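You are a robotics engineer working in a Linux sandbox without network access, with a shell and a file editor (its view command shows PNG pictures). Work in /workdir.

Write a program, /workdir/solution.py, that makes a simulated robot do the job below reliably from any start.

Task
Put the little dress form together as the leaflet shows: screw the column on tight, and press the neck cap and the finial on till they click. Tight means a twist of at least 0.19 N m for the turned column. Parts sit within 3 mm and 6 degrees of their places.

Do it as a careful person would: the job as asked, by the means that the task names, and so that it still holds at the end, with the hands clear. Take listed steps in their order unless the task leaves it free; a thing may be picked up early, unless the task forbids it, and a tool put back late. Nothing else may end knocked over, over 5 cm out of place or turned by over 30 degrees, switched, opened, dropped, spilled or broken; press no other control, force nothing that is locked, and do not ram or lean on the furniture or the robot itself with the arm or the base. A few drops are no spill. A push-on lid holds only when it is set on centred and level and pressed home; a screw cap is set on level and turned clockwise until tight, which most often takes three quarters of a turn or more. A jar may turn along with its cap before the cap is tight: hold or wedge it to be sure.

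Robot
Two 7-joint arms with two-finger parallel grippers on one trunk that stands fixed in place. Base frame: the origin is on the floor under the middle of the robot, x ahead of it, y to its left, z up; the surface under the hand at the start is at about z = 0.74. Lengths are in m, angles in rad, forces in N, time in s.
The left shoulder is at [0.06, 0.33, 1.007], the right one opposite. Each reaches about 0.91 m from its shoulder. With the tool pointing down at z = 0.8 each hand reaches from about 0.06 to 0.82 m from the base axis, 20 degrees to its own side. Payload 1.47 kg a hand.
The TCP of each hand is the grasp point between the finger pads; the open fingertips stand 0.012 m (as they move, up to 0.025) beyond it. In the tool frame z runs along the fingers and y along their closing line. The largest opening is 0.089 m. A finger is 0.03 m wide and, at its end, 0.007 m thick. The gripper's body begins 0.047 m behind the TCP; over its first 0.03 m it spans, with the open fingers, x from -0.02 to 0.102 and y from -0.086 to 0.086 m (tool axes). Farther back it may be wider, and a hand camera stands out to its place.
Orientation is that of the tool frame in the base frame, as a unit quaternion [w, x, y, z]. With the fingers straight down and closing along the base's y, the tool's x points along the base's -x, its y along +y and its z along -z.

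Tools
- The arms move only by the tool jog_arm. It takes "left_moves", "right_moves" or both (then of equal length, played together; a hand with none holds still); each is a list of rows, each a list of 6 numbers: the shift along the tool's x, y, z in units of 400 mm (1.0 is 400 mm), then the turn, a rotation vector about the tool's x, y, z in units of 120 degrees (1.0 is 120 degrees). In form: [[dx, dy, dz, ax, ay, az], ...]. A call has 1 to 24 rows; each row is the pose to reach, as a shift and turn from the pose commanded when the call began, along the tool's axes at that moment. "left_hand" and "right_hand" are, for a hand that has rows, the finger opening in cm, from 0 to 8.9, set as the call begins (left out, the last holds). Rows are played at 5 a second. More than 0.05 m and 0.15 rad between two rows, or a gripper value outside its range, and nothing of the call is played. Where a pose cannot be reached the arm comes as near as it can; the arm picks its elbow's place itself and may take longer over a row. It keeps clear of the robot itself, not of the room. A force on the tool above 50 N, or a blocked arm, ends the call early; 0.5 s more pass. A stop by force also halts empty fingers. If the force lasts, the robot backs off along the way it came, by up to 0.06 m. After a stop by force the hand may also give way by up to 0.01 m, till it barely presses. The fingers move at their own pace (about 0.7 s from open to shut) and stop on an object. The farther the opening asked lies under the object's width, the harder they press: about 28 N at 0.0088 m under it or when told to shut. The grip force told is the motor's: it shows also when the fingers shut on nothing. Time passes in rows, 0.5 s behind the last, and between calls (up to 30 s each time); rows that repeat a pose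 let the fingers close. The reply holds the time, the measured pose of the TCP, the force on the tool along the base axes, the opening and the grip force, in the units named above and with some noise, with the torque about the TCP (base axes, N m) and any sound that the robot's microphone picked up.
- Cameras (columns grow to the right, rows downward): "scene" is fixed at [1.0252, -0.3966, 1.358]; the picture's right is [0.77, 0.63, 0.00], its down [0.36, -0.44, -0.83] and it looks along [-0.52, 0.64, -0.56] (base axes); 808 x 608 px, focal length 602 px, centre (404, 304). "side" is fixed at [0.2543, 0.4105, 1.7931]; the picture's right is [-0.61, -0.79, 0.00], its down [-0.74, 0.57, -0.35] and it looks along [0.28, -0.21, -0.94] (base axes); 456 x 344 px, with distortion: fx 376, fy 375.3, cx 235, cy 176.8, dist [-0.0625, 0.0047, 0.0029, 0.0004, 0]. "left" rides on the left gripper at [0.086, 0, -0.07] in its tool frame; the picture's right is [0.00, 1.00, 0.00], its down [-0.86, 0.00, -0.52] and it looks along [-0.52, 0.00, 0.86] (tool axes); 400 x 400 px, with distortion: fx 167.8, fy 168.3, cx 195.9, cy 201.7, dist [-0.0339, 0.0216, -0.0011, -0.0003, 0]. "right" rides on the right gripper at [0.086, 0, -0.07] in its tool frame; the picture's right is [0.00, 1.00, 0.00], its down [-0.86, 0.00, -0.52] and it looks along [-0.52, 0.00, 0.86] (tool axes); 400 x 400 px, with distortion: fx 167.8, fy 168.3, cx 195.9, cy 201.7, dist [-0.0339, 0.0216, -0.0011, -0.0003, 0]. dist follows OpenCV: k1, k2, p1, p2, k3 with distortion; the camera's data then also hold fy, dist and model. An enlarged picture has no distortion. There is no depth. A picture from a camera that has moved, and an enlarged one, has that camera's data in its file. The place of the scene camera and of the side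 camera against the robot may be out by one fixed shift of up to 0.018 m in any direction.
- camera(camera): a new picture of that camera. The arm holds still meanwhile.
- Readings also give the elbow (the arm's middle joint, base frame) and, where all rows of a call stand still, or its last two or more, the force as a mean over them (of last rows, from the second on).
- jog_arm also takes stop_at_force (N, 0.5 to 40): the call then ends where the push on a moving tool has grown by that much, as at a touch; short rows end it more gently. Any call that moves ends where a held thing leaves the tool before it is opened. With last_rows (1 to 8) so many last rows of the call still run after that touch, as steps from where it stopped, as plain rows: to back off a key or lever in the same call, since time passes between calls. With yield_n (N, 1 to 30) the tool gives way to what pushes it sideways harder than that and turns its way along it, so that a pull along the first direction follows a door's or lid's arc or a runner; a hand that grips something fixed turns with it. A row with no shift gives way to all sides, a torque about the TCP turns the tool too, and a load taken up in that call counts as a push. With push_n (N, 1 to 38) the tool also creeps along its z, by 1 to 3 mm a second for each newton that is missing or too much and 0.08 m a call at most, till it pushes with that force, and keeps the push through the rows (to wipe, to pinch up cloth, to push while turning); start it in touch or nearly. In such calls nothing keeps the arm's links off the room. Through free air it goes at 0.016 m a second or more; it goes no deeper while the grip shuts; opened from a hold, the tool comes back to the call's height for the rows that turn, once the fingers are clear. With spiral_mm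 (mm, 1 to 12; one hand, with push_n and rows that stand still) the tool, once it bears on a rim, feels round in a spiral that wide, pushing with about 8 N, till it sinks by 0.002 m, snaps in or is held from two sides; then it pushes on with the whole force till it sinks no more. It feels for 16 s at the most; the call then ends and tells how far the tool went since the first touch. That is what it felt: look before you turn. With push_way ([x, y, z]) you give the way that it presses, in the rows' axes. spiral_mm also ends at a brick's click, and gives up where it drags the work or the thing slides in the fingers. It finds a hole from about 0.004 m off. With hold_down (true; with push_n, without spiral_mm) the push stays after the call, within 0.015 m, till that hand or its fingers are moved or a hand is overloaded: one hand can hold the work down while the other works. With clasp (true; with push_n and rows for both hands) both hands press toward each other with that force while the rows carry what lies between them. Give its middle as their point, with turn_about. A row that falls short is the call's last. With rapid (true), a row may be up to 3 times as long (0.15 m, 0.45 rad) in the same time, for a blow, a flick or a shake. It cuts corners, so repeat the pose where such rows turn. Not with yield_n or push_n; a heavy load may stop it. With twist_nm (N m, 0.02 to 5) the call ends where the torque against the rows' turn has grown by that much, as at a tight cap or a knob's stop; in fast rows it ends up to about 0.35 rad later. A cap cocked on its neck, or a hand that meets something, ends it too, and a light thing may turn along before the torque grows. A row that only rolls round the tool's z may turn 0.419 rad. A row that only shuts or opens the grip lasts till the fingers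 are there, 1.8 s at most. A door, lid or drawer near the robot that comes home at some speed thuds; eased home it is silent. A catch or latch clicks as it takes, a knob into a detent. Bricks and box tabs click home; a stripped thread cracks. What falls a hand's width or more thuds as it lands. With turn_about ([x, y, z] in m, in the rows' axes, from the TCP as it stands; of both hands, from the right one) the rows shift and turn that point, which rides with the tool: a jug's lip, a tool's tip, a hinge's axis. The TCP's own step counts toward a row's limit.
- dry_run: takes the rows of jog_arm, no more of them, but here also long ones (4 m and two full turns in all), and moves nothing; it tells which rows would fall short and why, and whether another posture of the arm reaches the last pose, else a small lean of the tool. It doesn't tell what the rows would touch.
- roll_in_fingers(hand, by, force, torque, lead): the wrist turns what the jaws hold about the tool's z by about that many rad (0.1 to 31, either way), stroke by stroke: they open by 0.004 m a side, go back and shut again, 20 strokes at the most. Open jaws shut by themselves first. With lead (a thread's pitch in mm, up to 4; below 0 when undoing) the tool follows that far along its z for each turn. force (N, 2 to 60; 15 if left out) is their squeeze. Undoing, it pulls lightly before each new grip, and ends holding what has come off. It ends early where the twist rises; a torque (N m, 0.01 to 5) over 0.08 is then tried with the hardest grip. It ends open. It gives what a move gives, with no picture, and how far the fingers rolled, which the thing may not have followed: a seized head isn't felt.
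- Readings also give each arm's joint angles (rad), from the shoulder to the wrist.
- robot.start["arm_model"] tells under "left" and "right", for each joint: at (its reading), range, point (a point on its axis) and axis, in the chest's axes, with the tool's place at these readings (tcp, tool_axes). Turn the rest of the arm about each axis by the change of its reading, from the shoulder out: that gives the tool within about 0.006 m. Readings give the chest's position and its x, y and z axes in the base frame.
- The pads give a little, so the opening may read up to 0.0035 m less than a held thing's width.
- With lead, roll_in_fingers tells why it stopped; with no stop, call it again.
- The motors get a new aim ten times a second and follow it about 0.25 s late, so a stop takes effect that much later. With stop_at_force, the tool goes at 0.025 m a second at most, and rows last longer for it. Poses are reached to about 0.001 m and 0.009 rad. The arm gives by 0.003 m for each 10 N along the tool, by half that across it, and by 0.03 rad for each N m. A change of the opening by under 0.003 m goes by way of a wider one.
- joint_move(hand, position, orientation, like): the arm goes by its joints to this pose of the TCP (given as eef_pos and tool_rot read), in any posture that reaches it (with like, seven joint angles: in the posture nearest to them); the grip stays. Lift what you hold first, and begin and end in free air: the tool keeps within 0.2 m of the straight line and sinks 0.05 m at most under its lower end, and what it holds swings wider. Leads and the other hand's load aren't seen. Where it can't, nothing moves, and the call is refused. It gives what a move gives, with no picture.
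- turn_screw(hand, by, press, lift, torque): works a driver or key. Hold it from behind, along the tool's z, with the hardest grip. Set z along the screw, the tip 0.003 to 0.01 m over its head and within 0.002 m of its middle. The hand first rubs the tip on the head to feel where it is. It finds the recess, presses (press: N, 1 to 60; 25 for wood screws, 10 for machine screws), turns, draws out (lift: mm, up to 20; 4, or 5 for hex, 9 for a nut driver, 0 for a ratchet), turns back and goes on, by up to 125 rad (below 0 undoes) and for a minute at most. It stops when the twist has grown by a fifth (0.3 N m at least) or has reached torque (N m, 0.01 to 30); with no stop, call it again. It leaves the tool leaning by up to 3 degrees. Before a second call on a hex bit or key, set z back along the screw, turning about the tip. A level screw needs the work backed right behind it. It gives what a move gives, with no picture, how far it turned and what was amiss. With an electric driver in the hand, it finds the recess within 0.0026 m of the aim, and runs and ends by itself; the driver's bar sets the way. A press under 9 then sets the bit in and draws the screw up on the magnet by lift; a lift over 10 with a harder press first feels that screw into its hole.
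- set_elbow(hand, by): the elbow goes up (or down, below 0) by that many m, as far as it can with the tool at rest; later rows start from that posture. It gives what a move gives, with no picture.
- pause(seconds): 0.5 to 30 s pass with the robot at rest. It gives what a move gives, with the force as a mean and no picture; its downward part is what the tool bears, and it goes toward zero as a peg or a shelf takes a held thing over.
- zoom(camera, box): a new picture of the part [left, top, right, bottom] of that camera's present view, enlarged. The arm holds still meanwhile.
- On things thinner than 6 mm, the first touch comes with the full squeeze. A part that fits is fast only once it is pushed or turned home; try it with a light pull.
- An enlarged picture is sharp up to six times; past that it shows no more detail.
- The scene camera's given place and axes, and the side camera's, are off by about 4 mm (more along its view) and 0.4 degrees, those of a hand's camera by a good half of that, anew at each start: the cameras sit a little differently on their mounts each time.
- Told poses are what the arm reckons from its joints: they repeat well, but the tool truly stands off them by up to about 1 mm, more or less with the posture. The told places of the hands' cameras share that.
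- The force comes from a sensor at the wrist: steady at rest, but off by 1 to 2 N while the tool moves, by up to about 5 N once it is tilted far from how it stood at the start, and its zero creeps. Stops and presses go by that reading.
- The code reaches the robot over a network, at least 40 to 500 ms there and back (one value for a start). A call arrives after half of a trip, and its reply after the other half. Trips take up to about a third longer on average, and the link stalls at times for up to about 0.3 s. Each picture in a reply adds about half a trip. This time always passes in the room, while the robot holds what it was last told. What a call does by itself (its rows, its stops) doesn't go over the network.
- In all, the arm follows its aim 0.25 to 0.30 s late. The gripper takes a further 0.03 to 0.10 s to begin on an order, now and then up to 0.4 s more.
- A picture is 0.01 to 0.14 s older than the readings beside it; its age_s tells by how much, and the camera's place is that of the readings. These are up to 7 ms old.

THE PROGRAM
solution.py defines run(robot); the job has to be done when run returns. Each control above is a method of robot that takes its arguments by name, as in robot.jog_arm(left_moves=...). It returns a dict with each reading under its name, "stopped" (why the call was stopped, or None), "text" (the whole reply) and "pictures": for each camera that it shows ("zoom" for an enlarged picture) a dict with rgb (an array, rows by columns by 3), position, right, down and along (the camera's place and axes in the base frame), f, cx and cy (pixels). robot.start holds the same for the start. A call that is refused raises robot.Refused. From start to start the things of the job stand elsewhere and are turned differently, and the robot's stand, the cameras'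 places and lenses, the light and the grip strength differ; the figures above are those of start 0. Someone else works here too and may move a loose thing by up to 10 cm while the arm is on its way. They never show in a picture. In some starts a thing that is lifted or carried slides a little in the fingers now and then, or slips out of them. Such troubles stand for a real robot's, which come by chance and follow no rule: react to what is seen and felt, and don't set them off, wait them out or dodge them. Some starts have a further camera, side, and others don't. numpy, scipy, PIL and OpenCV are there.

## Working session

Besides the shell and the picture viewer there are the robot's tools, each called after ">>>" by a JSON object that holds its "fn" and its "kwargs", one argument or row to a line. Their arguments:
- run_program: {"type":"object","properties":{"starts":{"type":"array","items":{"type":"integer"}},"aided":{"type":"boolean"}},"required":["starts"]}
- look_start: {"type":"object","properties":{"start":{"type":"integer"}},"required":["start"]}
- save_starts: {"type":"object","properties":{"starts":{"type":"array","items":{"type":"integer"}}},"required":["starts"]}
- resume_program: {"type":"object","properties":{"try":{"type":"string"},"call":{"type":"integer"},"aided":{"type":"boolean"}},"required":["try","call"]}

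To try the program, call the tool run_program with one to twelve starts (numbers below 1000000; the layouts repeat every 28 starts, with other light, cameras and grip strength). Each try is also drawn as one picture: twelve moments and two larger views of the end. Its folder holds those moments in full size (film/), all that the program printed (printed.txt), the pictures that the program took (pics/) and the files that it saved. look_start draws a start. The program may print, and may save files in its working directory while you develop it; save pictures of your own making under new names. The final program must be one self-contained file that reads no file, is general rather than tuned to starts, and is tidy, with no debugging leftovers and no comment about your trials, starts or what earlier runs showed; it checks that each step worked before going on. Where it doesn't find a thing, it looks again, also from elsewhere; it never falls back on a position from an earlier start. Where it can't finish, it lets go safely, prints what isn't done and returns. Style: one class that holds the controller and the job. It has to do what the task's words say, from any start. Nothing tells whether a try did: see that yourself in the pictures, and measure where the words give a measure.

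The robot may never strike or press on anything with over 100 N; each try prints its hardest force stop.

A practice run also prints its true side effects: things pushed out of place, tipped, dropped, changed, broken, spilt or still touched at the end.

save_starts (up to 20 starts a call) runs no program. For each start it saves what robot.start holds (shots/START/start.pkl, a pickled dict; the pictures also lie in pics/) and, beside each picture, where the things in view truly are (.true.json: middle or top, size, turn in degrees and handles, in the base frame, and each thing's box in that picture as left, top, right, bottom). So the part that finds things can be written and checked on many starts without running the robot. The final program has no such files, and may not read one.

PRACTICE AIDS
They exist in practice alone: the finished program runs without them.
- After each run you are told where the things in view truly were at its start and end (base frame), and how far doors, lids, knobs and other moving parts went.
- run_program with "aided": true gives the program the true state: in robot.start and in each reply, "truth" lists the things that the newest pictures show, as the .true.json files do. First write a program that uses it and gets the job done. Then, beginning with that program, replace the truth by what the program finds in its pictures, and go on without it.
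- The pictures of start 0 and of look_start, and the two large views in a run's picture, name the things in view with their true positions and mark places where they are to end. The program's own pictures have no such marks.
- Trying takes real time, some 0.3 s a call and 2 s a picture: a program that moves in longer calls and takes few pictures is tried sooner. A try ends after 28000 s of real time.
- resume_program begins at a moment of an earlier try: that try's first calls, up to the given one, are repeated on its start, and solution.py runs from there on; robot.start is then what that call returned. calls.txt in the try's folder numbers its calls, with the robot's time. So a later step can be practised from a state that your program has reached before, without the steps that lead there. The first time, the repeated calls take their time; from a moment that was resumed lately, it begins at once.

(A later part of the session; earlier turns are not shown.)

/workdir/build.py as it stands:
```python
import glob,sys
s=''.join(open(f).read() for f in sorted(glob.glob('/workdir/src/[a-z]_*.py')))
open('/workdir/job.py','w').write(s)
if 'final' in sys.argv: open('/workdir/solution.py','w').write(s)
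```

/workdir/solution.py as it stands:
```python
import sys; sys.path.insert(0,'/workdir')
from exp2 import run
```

```bash
cd /workdir && cat src/f_job.py
```

```text
    # ------------------------------------------------------------ picking up

    def plan(self, item, to_seat):
        """A grasp that takes a part to its seat if that can be done, or else to a better place or attitude; or None."""
        lean = lean_of(item.pose)
        lean = min(lean, np.pi - lean) if item.either_end else lean
        if is_foot(item) and (abs(item.pose[2, 1]) > 0.7 or lean > 135 * DEG):
            aims = {hand: self.aim_in_air(item, hand) for hand in SIDES}
            return cheapest(self.grasp(item, aim, hands=[hand]) for hand, aim in aims.items() if aim)
        aims = [self.aim_at_seat(item)] if to_seat and not (item.stuff == 'linen' and lean > 20 * DEG) else []
        aims += [self.aim_aside(item)]
        if lean > 120 * DEG and item.ways is None:
            aims += [self.aim_aside(item, [turn(Y * way * np.pi / 2) for way in (-1, 1)])]
        grasps = (self.grasp(item, aim, cants) for cants, aim in product(((0,), np.array([-28, -14, 14, 28]) * DEG), aims))
        return next(filter(None, grasps), None)

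    def neighbours(self, item):
        """The loose parts nearest to a part, which could be set aside."""
        loose = [other for other in self.parts[self.placed:] if other is not item and other.pose is not None]
        return sorted((other for other in loose if other.stuff != 'steel'),
                      key=lambda other: length(middle_of(other) - middle_of(item)))[:4]

    def plan_or_clear(self, item, to_seat):
        """A plan for a part; where a neighbour leaves no room for any, that one is set aside first."""
        grasp = self.plan(item, to_seat)
        if grasp:
            return grasp
        for other in () if self.reserved else self.neighbours(item):
            pose, other.pose = other.pose, None
            grasp, other.pose = self.plan(item, False), pose
            if grasp:
                self.make_way(other, grasp)
        self.search(item)
        raise Setback(f'there is no way to take the {item.name}')

    def make_way(self, other, grasp):
        """Set aside a part that is in the way of a grasp; the step then begins anew."""
        self.reserved = [posed(make_hand(grasp.item.width + SLACK), grasp.tool)]
        try:
            self.carry(other, to_seat=False)
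        finally:
            self.reserved = []
        raise Setback(f'the {other.name} was in the way of the {grasp.item.name}')

    def approach(self, item, to_seat):
        """Bring the open hand before a part, having seen it from two sides; gives the grasp, or None if plans have changed."""
        if item.pose is None:
            self.search(item)
        grasp = self.plan_or_clear(item, to_seat)
        self.use(grasp.hand)
        corners = apply(item.pose, item.points)
        top = np.r_[middle_of(item)[:2], corners[:, 2].max()]
        self.travel(self.viewpoint(top, grasp.tool, 0.13), item.width + SLACK)
        view = self.look(corners, 35 * MM)
        guesses = self.recognise(item, view)
        if not guesses:
            self.lose(item)
            raise Setback(f'the {item.name} is not where it was seen')
        self.touch_up(view, but=item)
        grasp = self.plan_or_clear(item, to_seat)
        if grasp.hand != self.hand:
            return None
        self.travel(backed(grasp.tool, STANDOFF))
        before = item.pose
        if not self.confirm(item, guesses, [view, self.look(apply(item.pose, item.points), 8 * MM)]):
            return None
        grasp.tool = item.pose @ inverse(before) @ grasp.tool
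        return grasp

    def close_on(self, item, tool):
        """Go round a part from the stand-off and shut the fingers on it."""
        self.refusals.append((self.hand, tool))
        self.move_exactly(backed(tool, STANDOFF - 5 * MM))
        for force, step in ((5, 5 * MM), (7, 2.5 * MM)):
            if length((self.tool() - tool)[:3, 3]) > 3 * MM:
                self.feel(tool, force, step)
        if length((self.tool() - tool)[:3, 3]) > 3 * MM:
            raise Setback(f'the fingers met something on their way round the {item.name}')
        self.move_exactly(tool)
        self.set_fingers(0)
        if not -4.5 * MM < self.opening() - item.width < 3 * MM:
            self.set_fingers(item.width + SLACK)
            raise Setback(f'the fingers did not close on the {item.name} as they should')
        self.refusals.pop()

    def take(self, grasp):
        self.close_on(grasp.item, grasp.tool)
        miss = inverse(self.tool()) @ grasp.tool
        self.held, self.hold = grasp.item, frame(miss[:3, 3] * (1, 0, 1), turn(turn_of(miss) * Y)) @ grasp.hold
        self.held.pose = self.tool() @ self.hold

    def check_hold(self):
        self.measure_hold(self.look(apply(self.held.pose, self.held.points), 10 * MM))

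    def lift(self):
        """Lift the held part, right off the stand if it is there, and see how it sits in the fingers."""
        item = self.held
        on_stand = self.placed and length((item.pose - self.site)[:2, 3]) < 8 * MM
        rise = max(LIFT, TABLE + item.mouth + HOVER - item.pose[2, 3] if on_stand else 0)
        self.move(shifted(self.tool(), Z * rise), step=0.01)
        self.check_hold()

    def hand_over(self, aim):
        """Pass the held foot to the other hand, which gives it the rest of a quarter turn; gives that hand's aim."""
        foot, goal = self.held, self.goal_for(aim)
        self.travel(goal @ inverse(self.hold))
        self.check_hold()
        onward = self.aim_aside(foot, None if goal[2, 2] > 0 else [turn(X * way * np.pi / 2) for way in (-1, 1)])
        with self.other_hand_at_work():
            grasp = self.grasp(foot, onward, hands=[self.hand])
            if not grasp:
                raise Setback(f'the {self.hand} hand cannot take the {foot.name} over')
            self.travel(backed(grasp.tool, STANDOFF), foot.width + SLACK)
            self.take(grasp)
        with suppress(Setback):
            self.let_go(foot)
            self.park()
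        self.hand, self.held = grasp.hand, foot
        self.check_hold()
        return onward

    # ------------------------------------------------------------ putting down

    def goal_for(self, aim):
        goal = self.placing(self.hand, self.held, self.hold, aim, leave=1)[1]
        if goal is None:
            raise Setback(f'the {self.held.name} cannot be put there as it is held')
        return goal

    def above(self, goal):
        return self.held.pose[2, 3] - goal[2, 3]

    def let_go(self, item):
        self.held = None
        self.set_fingers(item.width + SLACK)
        self.move(backed(self.tool(), STANDOFF), step=0.015)

    def set_down(self, aim):
        """Stand the held part on the mat."""
        item, goal = self.held, self.goal_for(aim)
        self.travel(shifted(goal, Z * HOVER) @ inverse(self.hold))
        with suppress(Setback):
            self.check_hold()
        if np.isfinite(strain(goal @ inverse(self.hold), self.shoulders[self.hand], leave=1)):
            self.move_exactly(shifted(goal, Z * HOVER) @ inverse(self.hold))
        self.feel(shifted(self.tool(), -Z * (self.above(goal) + 8 * MM)), 3, step=1.5 * MM)
        item.pose = shifted(goal, (item.pose - goal)[:3, 3] * (1, 1, 0))
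        self.let_go(item)

    def find_stand(self, guide, like):
        """Look down on the stand, and for it round about if it has been moved; gives the view."""
        foot = self.parts[0]
        for spin in (0, 0.6, -0.6):
            top = apply(guide.pose, Z * guide.high[2])
            self.travel(self.viewpoint(top, spun(like, spin), 0.13))
            view = self.look(np.vstack([apply(foot.pose, foot.points), top]), 10 * MM)
            there = self.placed > 6 or self.find_foot([view])
            if there and (guide is foot or self.find_guide(guide, [view])):
                return view
            middle = foot.pose[:3, 3] + Z * (top[2] - TABLE) / 2
            self.travel(self.viewpoint(middle + 0.08 * unit((self.shoulders[self.hand] - middle) * (1, 1, 0)), like, 0.25))
            self.find_feet_again(self.look(middle[None], 0.2), 0.11)
        raise Setback('the stand is not as it was left')

    def line_up(self):
        """Bring the held part just over its seat, as seen from there; gives that seat."""
        item, foot = self.held, self.parts[0]
        guide, rise = self.parts[item.guide], Z * (item.mouth - item.seat + HOVER)
        above = self.find_stand(guide, self.goal_for(self.aim_at_seat(item)) @ inverse(self.hold))
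        goal = self.goal_for(self.aim_at_seat(item))
        way = heading(goal[:3, 0]) - heading(foot.pose[:3, 0])
        self.travel(shifted(goal, rise) @ inverse(self.hold))
        for _ in range(3):
            marks = [apply(item.pose, item.points), apply(guide.pose, guide.points[guide.points[:, 2] > guide.high[2] - 0.042])]
            view = self.look(np.vstack(marks), 8 * MM)
            self.measure_hold(view)
            view.hand[-1].pose = item.pose
            if not (self.find_foot([above, view], 2 * MM) if guide is foot else self.find_guide(guide, [above, view])):
                raise Setback('the stand has shifted')
            goal = self.seat_of(item, heading(foot.pose[:3, 0]) + way)
            if length(item.pose[:3, 3] - goal[:3, 3] - rise) < 4 * MM and lean_of(item.pose) < 3 * DEG:
                break
            self.move(shifted(goal, rise) @ inverse(self.hold), step=0.01)
        return goal

    def lower(self, goal):
        """Lower the held part onto its seat, feeling round for the way in if it meets the rim."""
        item, tool = self.held, goal @ inverse(self.hold)
        depth, aside = item.mouth - item.seat, unit(tool[:3, 1] * (1, 1, 0))
        for x, y in ((0, 0), (1.8, 0), (-1.8, 0), (0, 1.8), (0, -1.8), (3.2, 1.8), (-3.2, -1.8), (-3.2, 1.8), (3.2, -1.8)):
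            offset = (x * np.cross(Z, aside) + y * aside) * MM
            self.move_exactly(shifted(tool, offset + Z * (depth + 4 * MM)))
            bottom = shifted(tool, offset - Z * 8 * MM)
            self.feel(bottom, 4)
            if self.above(goal) < depth - 3.2 * MM:
                break
            self.move(shifted(self.tool(), Z * (depth + 4 * MM - self.above(goal))))
        else:
            raise Setback(f'the {item.name} does not go on')
        for force in (7, 11):
            if self.above(goal) > (5.5 * MM if item.joint else 1.5 * MM):
                self.feel(bottom, force, step=1.5 * MM)

    def put_on(self):
        """Take the held part to the stand and lower it there, with a fresh look if it does not go on."""
        item = self.held
        for chances in (2, 1, 0):
            goal = None
            try:
                goal, self.heard = self.line_up(), ''
                return self.lower(goal)
            except Setback:
                if item.pose is None and goal is not None:
                    item.pose = goal   # it may have dropped into its place
                if not (self.held and chances):
                    raise

    def check_seated(self, item):
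        """See that a part that has been let go sits where it should."""
        guide = self.parts[item.guide or 0]
        view = self.look(np.vstack([apply(other.pose, other.points) for other in (item, guide)]), 10 * MM)
        if item is not guide:
            self.find_guide(guide, [view])
            item.pose = self.seat_of(item, heading(item.pose[:3, 0]))
        spread = (3, 3, 0.5) if item is guide else (0.7, 0.7, 3)
        result = fit(item, item.pose, [view], leeway(spread, (0.3, 0.3, 3)), self.known(), 3 * MM)
        raised, item.pose = (result.pose - item.pose)[2, 3], result.pose
        if result.score < 0.35 or not (item is guide or self.sits(item)):
            raise Setback(f'the {item.name} does not sit right')
        item.pose = shifted(item.pose, -Z * raised)

    # ------------------------------------------------------------ fastening

    def press(self):
        """Press the held part home till it clicks."""
        for force in (18, 28):
            if 'snap' not in self.heard:
                self.feel(shifted(self.tool(), -Z * (3 + 0.45 * force) * MM), force, step=MM)
        self.move(shifted(self.tool(), Z * 0.25 * MM * max(self.read('wrist_force')[2] - 2, 0)))
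        if 'snap' not in self.heard:
            raise Setback(f'the {self.held.name} did not click')

    def round_column(self, hand, angle=0):
        """A hand's pose, upright round the column, at an angle from the middle of its roll."""
        place = apply(self.parts[3].pose, Z * (22 * MM + finger_reach(self.parts[3].width)))
        return aimed(place, heading(place - self.shoulders[hand]) - angle)

    def steadying_grasp(self, hands=tuple(SIDES), without=()):
        """The best grasp on a foot that leaves the other hand room to turn the column; None if there is none."""
        grasps = []
        for turner, holder in permutations(SIDES):
            tool, shoulder = self.round_column(turner), self.shoulders[turner]
            if holder in hands and np.isfinite(strain(backed(tool, STANDOFF), shoulder)):
                wrist = wrist_of(tool, shoulder)
                arm = make_arm(tool, None, wrist, elbow_of(wrist, shoulder))
                grasps += [self.grasp(foot, None, hands=[holder], things=self.known(foot, *without) + arm)
                           for foot in self.parts[:2]]
        return cheapest(grasps)

    def hold_stand(self):
        """Take hold of a foot, if there is room for that or can be made; tells whether it is held."""
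        column, grasp = self.parts[3], self.steadying_grasp()
        if not grasp:
            for other in self.neighbours(column):
                if grasp := self.steadying_grasp(without=[other]):
                    self.make_way(other, grasp)
            return False
        self.use(grasp.hand)
        self.find_stand(column, grasp.tool)
        grasp = self.steadying_grasp([self.hand])
        if not grasp:
            raise Setback('the stand has turned')
        self.travel(backed(grasp.tool, STANDOFF), grasp.item.width + SLACK)
        self.close_on(grasp.item, grasp.tool)
        return True

    def free_sector(self):
        """The widest range of angles through which the hand may roll round the column, and one at which it can come and go."""
        points, width = cloud_of(self.known(*self.parts[:self.placed])), self.parts[3].width + SLACK
        angles = np.arange(-24, 25) * 0.1
        free = [self.room(self.hand, [self.round_column(self.hand, angle)], width, points) > 7 * MM for angle in angles]
        first, end = max(np.flatnonzero(np.diff(np.r_[0, free, 0])).reshape(-1, 2), key=np.ptp, default=(0, 0))
        if end - first < 6:
            raise Setback('there is no room to turn the column')
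        rooms = [self.room(self.hand, [backed(self.round_column(self.hand, angle), by) for by in (0, 0.03, 0.06, 0.09)], width, points)
                 for angle in angles[first:end]]
        return angles[first], angles[end - 1], angles[first + np.argmax(rooms - 3 * MM * abs(angles[first:end]))]

    def stroke(self, end, snug, push):
        """Turn the column on, till the hand has this yaw at most, in small steps once it is snug; gives the twist reached."""
        zero, best, steps = self.read('wrist_torque')[2], 0, 6 * snug
        while (left := self.stance()[5] - end) > 0.04 and best < TIGHT and steps < 25:
            if steps:
                self.roll(0.04, 0.03, **push)
                twist = abs(self.read('wrist_torque')[2] - zero)
                best, steps = max(best, twist), steps + (1 if twist > 0.07 else -1)
            else:
                steps = 6 * bool(self.roll(min(left, 1.8), 0.08, twist_nm=0.08, **push))
        if push:
            self.roll(0, push_n=1)
        return best

    def turn_tight(self, push):
        """Go round the column and turn it, stroke by stroke, till the twist is enough."""
        column, (back, on, start) = self.parts[3], self.free_sector()
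        above = self.find_stand(column, self.round_column(self.hand, start))
        self.travel(backed(self.round_column(self.hand, start), STANDOFF), column.width + SLACK)
        self.find_guide(column, [above, self.look(apply(column.pose, column.points), 8 * MM)])
        self.close_on(column, self.round_column(self.hand, start))
        middle, run, stalls = self.stance()[5] + start, 0, 0
        while (twist := self.stroke(middle - on, stalls > 0, push)) < (0.21 if stalls > 1 else TIGHT):
            run, stalls = run + on - back, stalls + (twist > 0.07)
            if run > 50 or stalls > 6:
                raise Setback('the column does not get tight')
            self.set_fingers(column.width + 10 * MM)
            self.roll(self.stance()[5] - middle + back)
            self.set_fingers(0)
        self.tight, column.pose = True, self.seat_of(column, 0)
        self.set_fingers(column.width + SLACK)
        self.roll(self.stance()[5] - middle + start)
        self.move(backed(self.tool(), STANDOFF), step=0.015)

    def screw(self):
        """Screw the column tight while the other hand holds a foot or, failing that, while pressing the stand down."""
        if self.hold_stand():
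            with self.other_hand_at_work():
                self.turn_tight({})
                self.park()
            self.let_go(self.parts[0])
        else:
            self.use(min(SIDES, key=lambda hand: length(self.shoulders[hand] - self.site[:3, 3])))
            self.turn_tight({'push_n': 22})

    def finish(self):
        """Let go of the part that has been lowered onto the stand, once it has clicked if it should."""
        item, seat = self.held, self.seat_of(self.held, heading(self.held.pose[:3, 0]))
        rest = shifted(seat, Z * self.above(seat)) if item.joint == 'thread' else seat
        try:
            if item.joint == 'snap':
                self.press()
        finally:
            self.held, item.pose = None, rest
        self.placed += bool(item.joint)
        self.let_go(item)
        if not item.joint:
            self.check_seated(item)
            self.placed += 1

    # ------------------------------------------------------------ the whole

    def carry(self, item, to_seat):
        """Take a part one stage on: to its seat, or to a place on the mat."""
        grasp = self.approach(item, to_seat)
        if not grasp:
            return
        if self.sits(item):
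            if item.joint != 'snap':
                self.placed += 1
                return
            self.heard = ''
            self.take(grasp)
            return self.finish()
        self.take(grasp)
        self.lift()
        if grasp.aim.kind != 'seat':
            self.set_down(self.hand_over(grasp.aim) if grasp.aim.kind == 'air' else grasp.aim)
        elif item.guide is None:
            self.set_down(grasp.aim)
            self.check_seated(item)
            self.placed += 1
        else:
            self.put_on()
            self.finish()

    def start_stand(self):
        """Choose and clear a site, and put the studded foot there."""
        foot = self.parts[0]
        if foot.pose is None:
            self.search(foot)
        in_the_way = self.choose_site()
        if in_the_way:
            self.carry(in_the_way[0], to_seat=False)
        elif length((self.site - foot.pose)[:2, 3]) > MM or lean_of(foot.pose) > 1.5 * DEG:
            self.carry(foot, to_seat=True)
        else:
            self.placed = 1

    def draw_back(self):
        self.held = None
        self.set_fingers(self.opening() + 10 * MM)
        self.feel(backed(self.tool(), STANDOFF), 12, step=5 * MM)

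    def recover(self):
        """After a setback: put down what is held, open the hands and draw them back."""
        both = not self.resting(self.other_hand())
        if both:
            with self.other_hand_at_work(), suppress(Setback):
                self.draw_back()
        for attitudes in (None, [self.held.pose[:3, :3]]) if self.held else ():
            with suppress(Setback):
                if self.held:
                    self.set_down(self.aim_aside(self.held, attitudes))
        with suppress(Setback):
            if self.held:
                self.feel(shifted(self.tool(), Z * (TABLE - apply(self.held.pose, self.held.points)[:, 2].min())), 3)
        with suppress(Setback):
            self.draw_back()
            self.call('pause', seconds=1)
        for hand in 2 * self.hands() if both else ():
            self.hand = hand
            with suppress(Setback):
                self.park()

    def get_ready(self):
        for hand in SIDES:
            self.hand = hand
            self.sweep(self.line(frame(self.rest_of(hand)[:3, 3], self.tool()[:3, :3]), 0.04))
        for hand in SIDES:
            self.hand = hand
            self.park()

    def advance(self):
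        if all(item.pose is None for item in self.parts):
            self.get_ready()
            self.survey()
        elif self.placed == 4 and not self.tight:
            self.screw()
        elif self.placed:
            self.carry(self.parts[self.placed], to_seat=True)
        else:
            self.start_stand()

    def assemble(self):
        tries = Counter()
        while self.placed < len(self.parts) and tries[self.placed, self.tight] < 14:
            tries[self.placed, self.tight] += 1
            try:
                self.advance()
            except Setback as setback:
                print(f'Setback: {setback}.')
                self.recover()
        with suppress(Setback):
            self.park()
        left = ['screwing the column tight'] * (not self.tight) + [item.name for item in self.parts[self.placed:]]
        print(f'Not done: {", ".join(left)}.' if left else 'The dress form is together.')


def run(robot):
    DressFormJob(robot).assemble()
```

```bash
cd /workdir && printf "import sys; sys.path.insert(0,'/workdir')\nfrom dev import run\n" > solution.py && python build.py && cp -r src tmp/src_v3
```

```text
(no output)
```

>>> {"fn": "run_program", "kwargs": {
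  "starts": [3,34,11,0],
  "aided": true
}}

```text
start 3: the program ran to its end; ended at 872 s after 525 calls; force stops 0; side effects: none; picture: runs/021_start3/film.png
truly, at the start (base frame, m): studded foot middle [0.516, -0.068, 0.761], turned 25.0 degrees; cross foot middle [0.57, 0.042, 0.751], turned -164.0 degrees; brass rosette middle [0.684, 0.021, 0.744], turned -63.0 degrees; steel pole middle [0.691, 0.271, 0.794], turned -90.0 degrees; brass sleeve middle [0.729, 0.378, 0.751], turned -128.0 degrees; linen torso middle [0.595, -0.424, 0.815], turned -117.0 degrees; turned column middle [0.457, 0.112, 0.766], turned 57.0 degrees; neck cap middle [0.589, -0.15, 0.75], turned 119.0 degrees; brass finial middle [0.526, -0.332, 0.755], turned 99.0 degrees; torso board middle [0.62, -0.255, 0.75], turned -90.0 degrees; stand parts board middle [0.628, 0.206, 0.755], turned -90.0 degrees
truly, at the end (base frame, m): studded foot middle [0.51, -0.013, 0.761], turned 42.0 degrees; cross foot middle [0.51, -0.013, 0.751], turned 134.0 degrees; brass rosette middle [0.51, -0.013, 0.767], turned -80.0 degrees; steel pole middle [0.511, -0.013, 0.846], turned -119.0 degrees; brass sleeve middle [0.511, -0.013, 0.835], turned -174.0 degrees; linen torso middle [0.511, -0.013, 0.921], turned -139.0 degrees; turned column middle [0.51, -0.013, 0.798], turned 25.0 degrees; neck cap middle [0.512, -0.013, 0.996], turned 63.0 degrees; brass finial middle [0.512, -0.013, 1.014], turned 109.0 degrees; torso board middle [0.62, -0.255, 0.75], turned -90.0 degrees
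placed 9 setbacks ['the studded foot slipped out of the fingers', 'the fingers did not close on the brass finial as they should', 'the brass finial is not where it was seen']

start 34: the program ran to its end; ended at 536 s after 272 calls; force stops 0; side effects: none; picture: runs/021_start34/film.png
truly, at the start (base frame, m): studded foot middle [0.645, -0.113, 0.761], turned -88.0 degrees; cross foot middle [0.543, -0.075, 0.751], turned -172.0 degrees; brass rosette middle [0.662, 0.258, 0.744], turned 165.0 degrees; steel pole middle [0.66, 0.177, 0.794], turned -91.0 degrees; brass sleeve middle [0.59, -0.135, 0.751], turned 75.0 degrees; linen torso middle [0.517, -0.187, 0.815], turned 108.0 degrees; turned column middle [0.579, 0.21, 0.774], turned -125.0 degrees; neck cap middle [0.685, -0.448, 0.75], turned 0.0 degrees; brass finial middle [0.696, -0.166, 0.755], turned 136.0 degrees; torso board middle [0.595, -0.378, 0.75], turned -86.0 degrees; stand parts board middle [0.597, 0.112, 0.755], turned -91.0 degrees
truly, at the end (base frame, m): studded foot middle [0.541, 0.126, 0.757], turned -160.0 degrees; cross foot middle [0.548, 0.363, 0.751], turned 0.0 degrees; brass rosette middle [0.662, 0.258, 0.744], turned 165.0 degrees; steel pole middle [0.66, 0.177, 0.794], turned -90.0 degrees; brass sleeve middle [0.59, -0.135, 0.751], turned 75.0 degrees; linen torso middle [0.517, -0.187, 0.815], turned 108.0 degrees; turned column middle [0.579, 0.21, 0.774], turned -125.0 degrees; neck cap middle [0.685, -0.448, 0.75], turned 0.0 degrees; brass finial middle [0.696, -0.166, 0.755], turned 136.0 degrees; torso board middle [0.595, -0.378, 0.75], turned -86.0 degrees
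placed 0 setbacks ['the studded foot slipped out of the fingers', 'the left hand cannot take the studded foot over', 'there is no way to take the studded foot', 'the left hand cannot take the studded foot over', 'there is no way to take the studded foot', 'the left hand cannot take the studded foot over', 'there is no way to take the studded foot', 'the left hand cannot take the studded foot over', 'there is no way to take the studded foot', 'the left hand cannot take the studded foot over', 'there is no way to take the studded foot', 'the left hand cannot take the studded foot over']

start 11: the program ran to its end; ended at 816 s after 413 calls; force stops 0; side effects: none; picture: runs/021_start11/film.png
truly, at the start (base frame, m): studded foot middle [0.465, -0.085, 0.761], turned 100.0 degrees; cross foot middle [0.595, 0.044, 0.751], turned 25.0 degrees; brass rosette middle [0.432, 0.303, 0.744], turned 43.0 degrees; steel pole middle [0.658, 0.29, 0.794], turned -97.0 degrees; brass sleeve middle [0.685, 0.217, 0.759], turned -136.0 degrees; linen torso middle [0.681, -0.378, 0.815], turned -54.0 degrees; turned column middle [0.591, 0.251, 0.774], turned -42.0 degrees; neck cap middle [0.646, -0.049, 0.75], turned 51.0 degrees; brass finial middle [0.472, -0.366, 0.755], turned -134.0 degrees; torso board middle [0.57, -0.255, 0.75], turned -90.0 degrees; stand parts board middle [0.589, 0.231, 0.755], turned -97.0 degrees
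truly, at the end (base frame, m): studded foot middle [0.472, 0.036, 0.761], turned -153.0 degrees; cross foot middle [0.472, 0.036, 0.751], turned -60.0 degrees; brass rosette middle [0.472, 0.035, 0.767], turned 5.0 degrees; steel pole middle [0.473, 0.036, 0.846], turned -119.0 degrees; brass sleeve middle [0.472, 0.036, 0.835], turned -155.0 degrees; linen torso middle [0.473, 0.036, 0.921], turned 28.0 degrees; turned column middle [0.472, 0.036, 0.798], turned -87.0 degrees; neck cap middle [0.473, 0.036, 0.996], turned 69.0 degrees; brass finial middle [0.473, 0.036, 1.014], turned -63.0 degrees; torso board middle [0.57, -0.255, 0.75], turned -90.0 degrees; stand parts board middle [0.589, 0.231, 0.755], turned -97.0 degrees
placed 9 setbacks ['the brass finial is no longer where it was', 'the brass finial is not where it was seen']

start 0: the program ran to its end; ended at 524 s after 333 calls; force stops 0; side effects: none; picture: runs/021_start0/film.png
truly, at the start (base frame, m): studded foot middle [0.681, 0.013, 0.761], turned 43.0 degrees; cross foot middle [0.438, 0.033, 0.751], turned -139.0 degrees; brass rosette middle [0.65, 0.372, 0.751], turned -21.0 degrees; steel pole middle [0.609, 0.341, 0.794], turned -92.0 degrees; brass sleeve middle [0.473, 0.124, 0.751], turned 74.0 degrees; linen torso middle [0.596, -0.116, 0.823], turned 106.0 degrees; turned column middle [0.487, 0.436, 0.766], turned 79.0 degrees; neck cap middle [0.717, -0.109, 0.75], turned -139.0 degrees; brass finial middle [0.526, 0.024, 0.755], turned 125.0 degrees; torso board middle [0.538, -0.186, 0.75], turned -106.0 degrees; stand parts board middle [0.544, 0.277, 0.755], turned -92.0 degrees
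truly, at the end (base frame, m): studded foot middle [0.64, 0.124, 0.761], turned 57.0 degrees; cross foot middle [0.64, 0.124, 0.751], turned 150.0 degrees; brass rosette middle [0.64, 0.125, 0.767], turned -52.0 degrees; steel pole middle [0.609, 0.341, 0.794], turned -92.0 degrees; brass sleeve middle [0.473, 0.124, 0.751], turned 74.0 degrees; linen torso middle [0.596, -0.116, 0.823], turned 106.0 degrees; turned column middle [0.64, 0.124, 0.798], turned 37.0 degrees; neck cap middle [0.717, -0.109, 0.75], turned -139.0 degrees; brass finial middle [0.478, -0.029, 0.749], turned 145.0 degrees; stand parts board middle [0.544, 0.277, 0.755], turned -92.0 degrees; leaflet middle [0.826, 0.338, 0.873], turned -78.0 degrees; torso board middle [0.538, -0.186, 0.75], turned -106.0 degrees
placed 4 setbacks ['the right hand did not get there: out of reach', 'the right hand did not get there: out of reach', 'the right hand did not get there: out of reach', 'the right hand did not get there: out of reach', 'the right hand did not get there: out of reach', 'the right hand did not get there: out of reach', 'the right hand did not get there: out of reach', 'the right hand did not get there: out of reach', 'the right hand did not get there: out of reach', 'the right hand did not get there: out of reach', 'the right hand did not get there: out of reach', 'the right hand did not get there: out of reach', 'the right hand did not get there: out of reach', 'the right hand did not get there: out of reach']
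```

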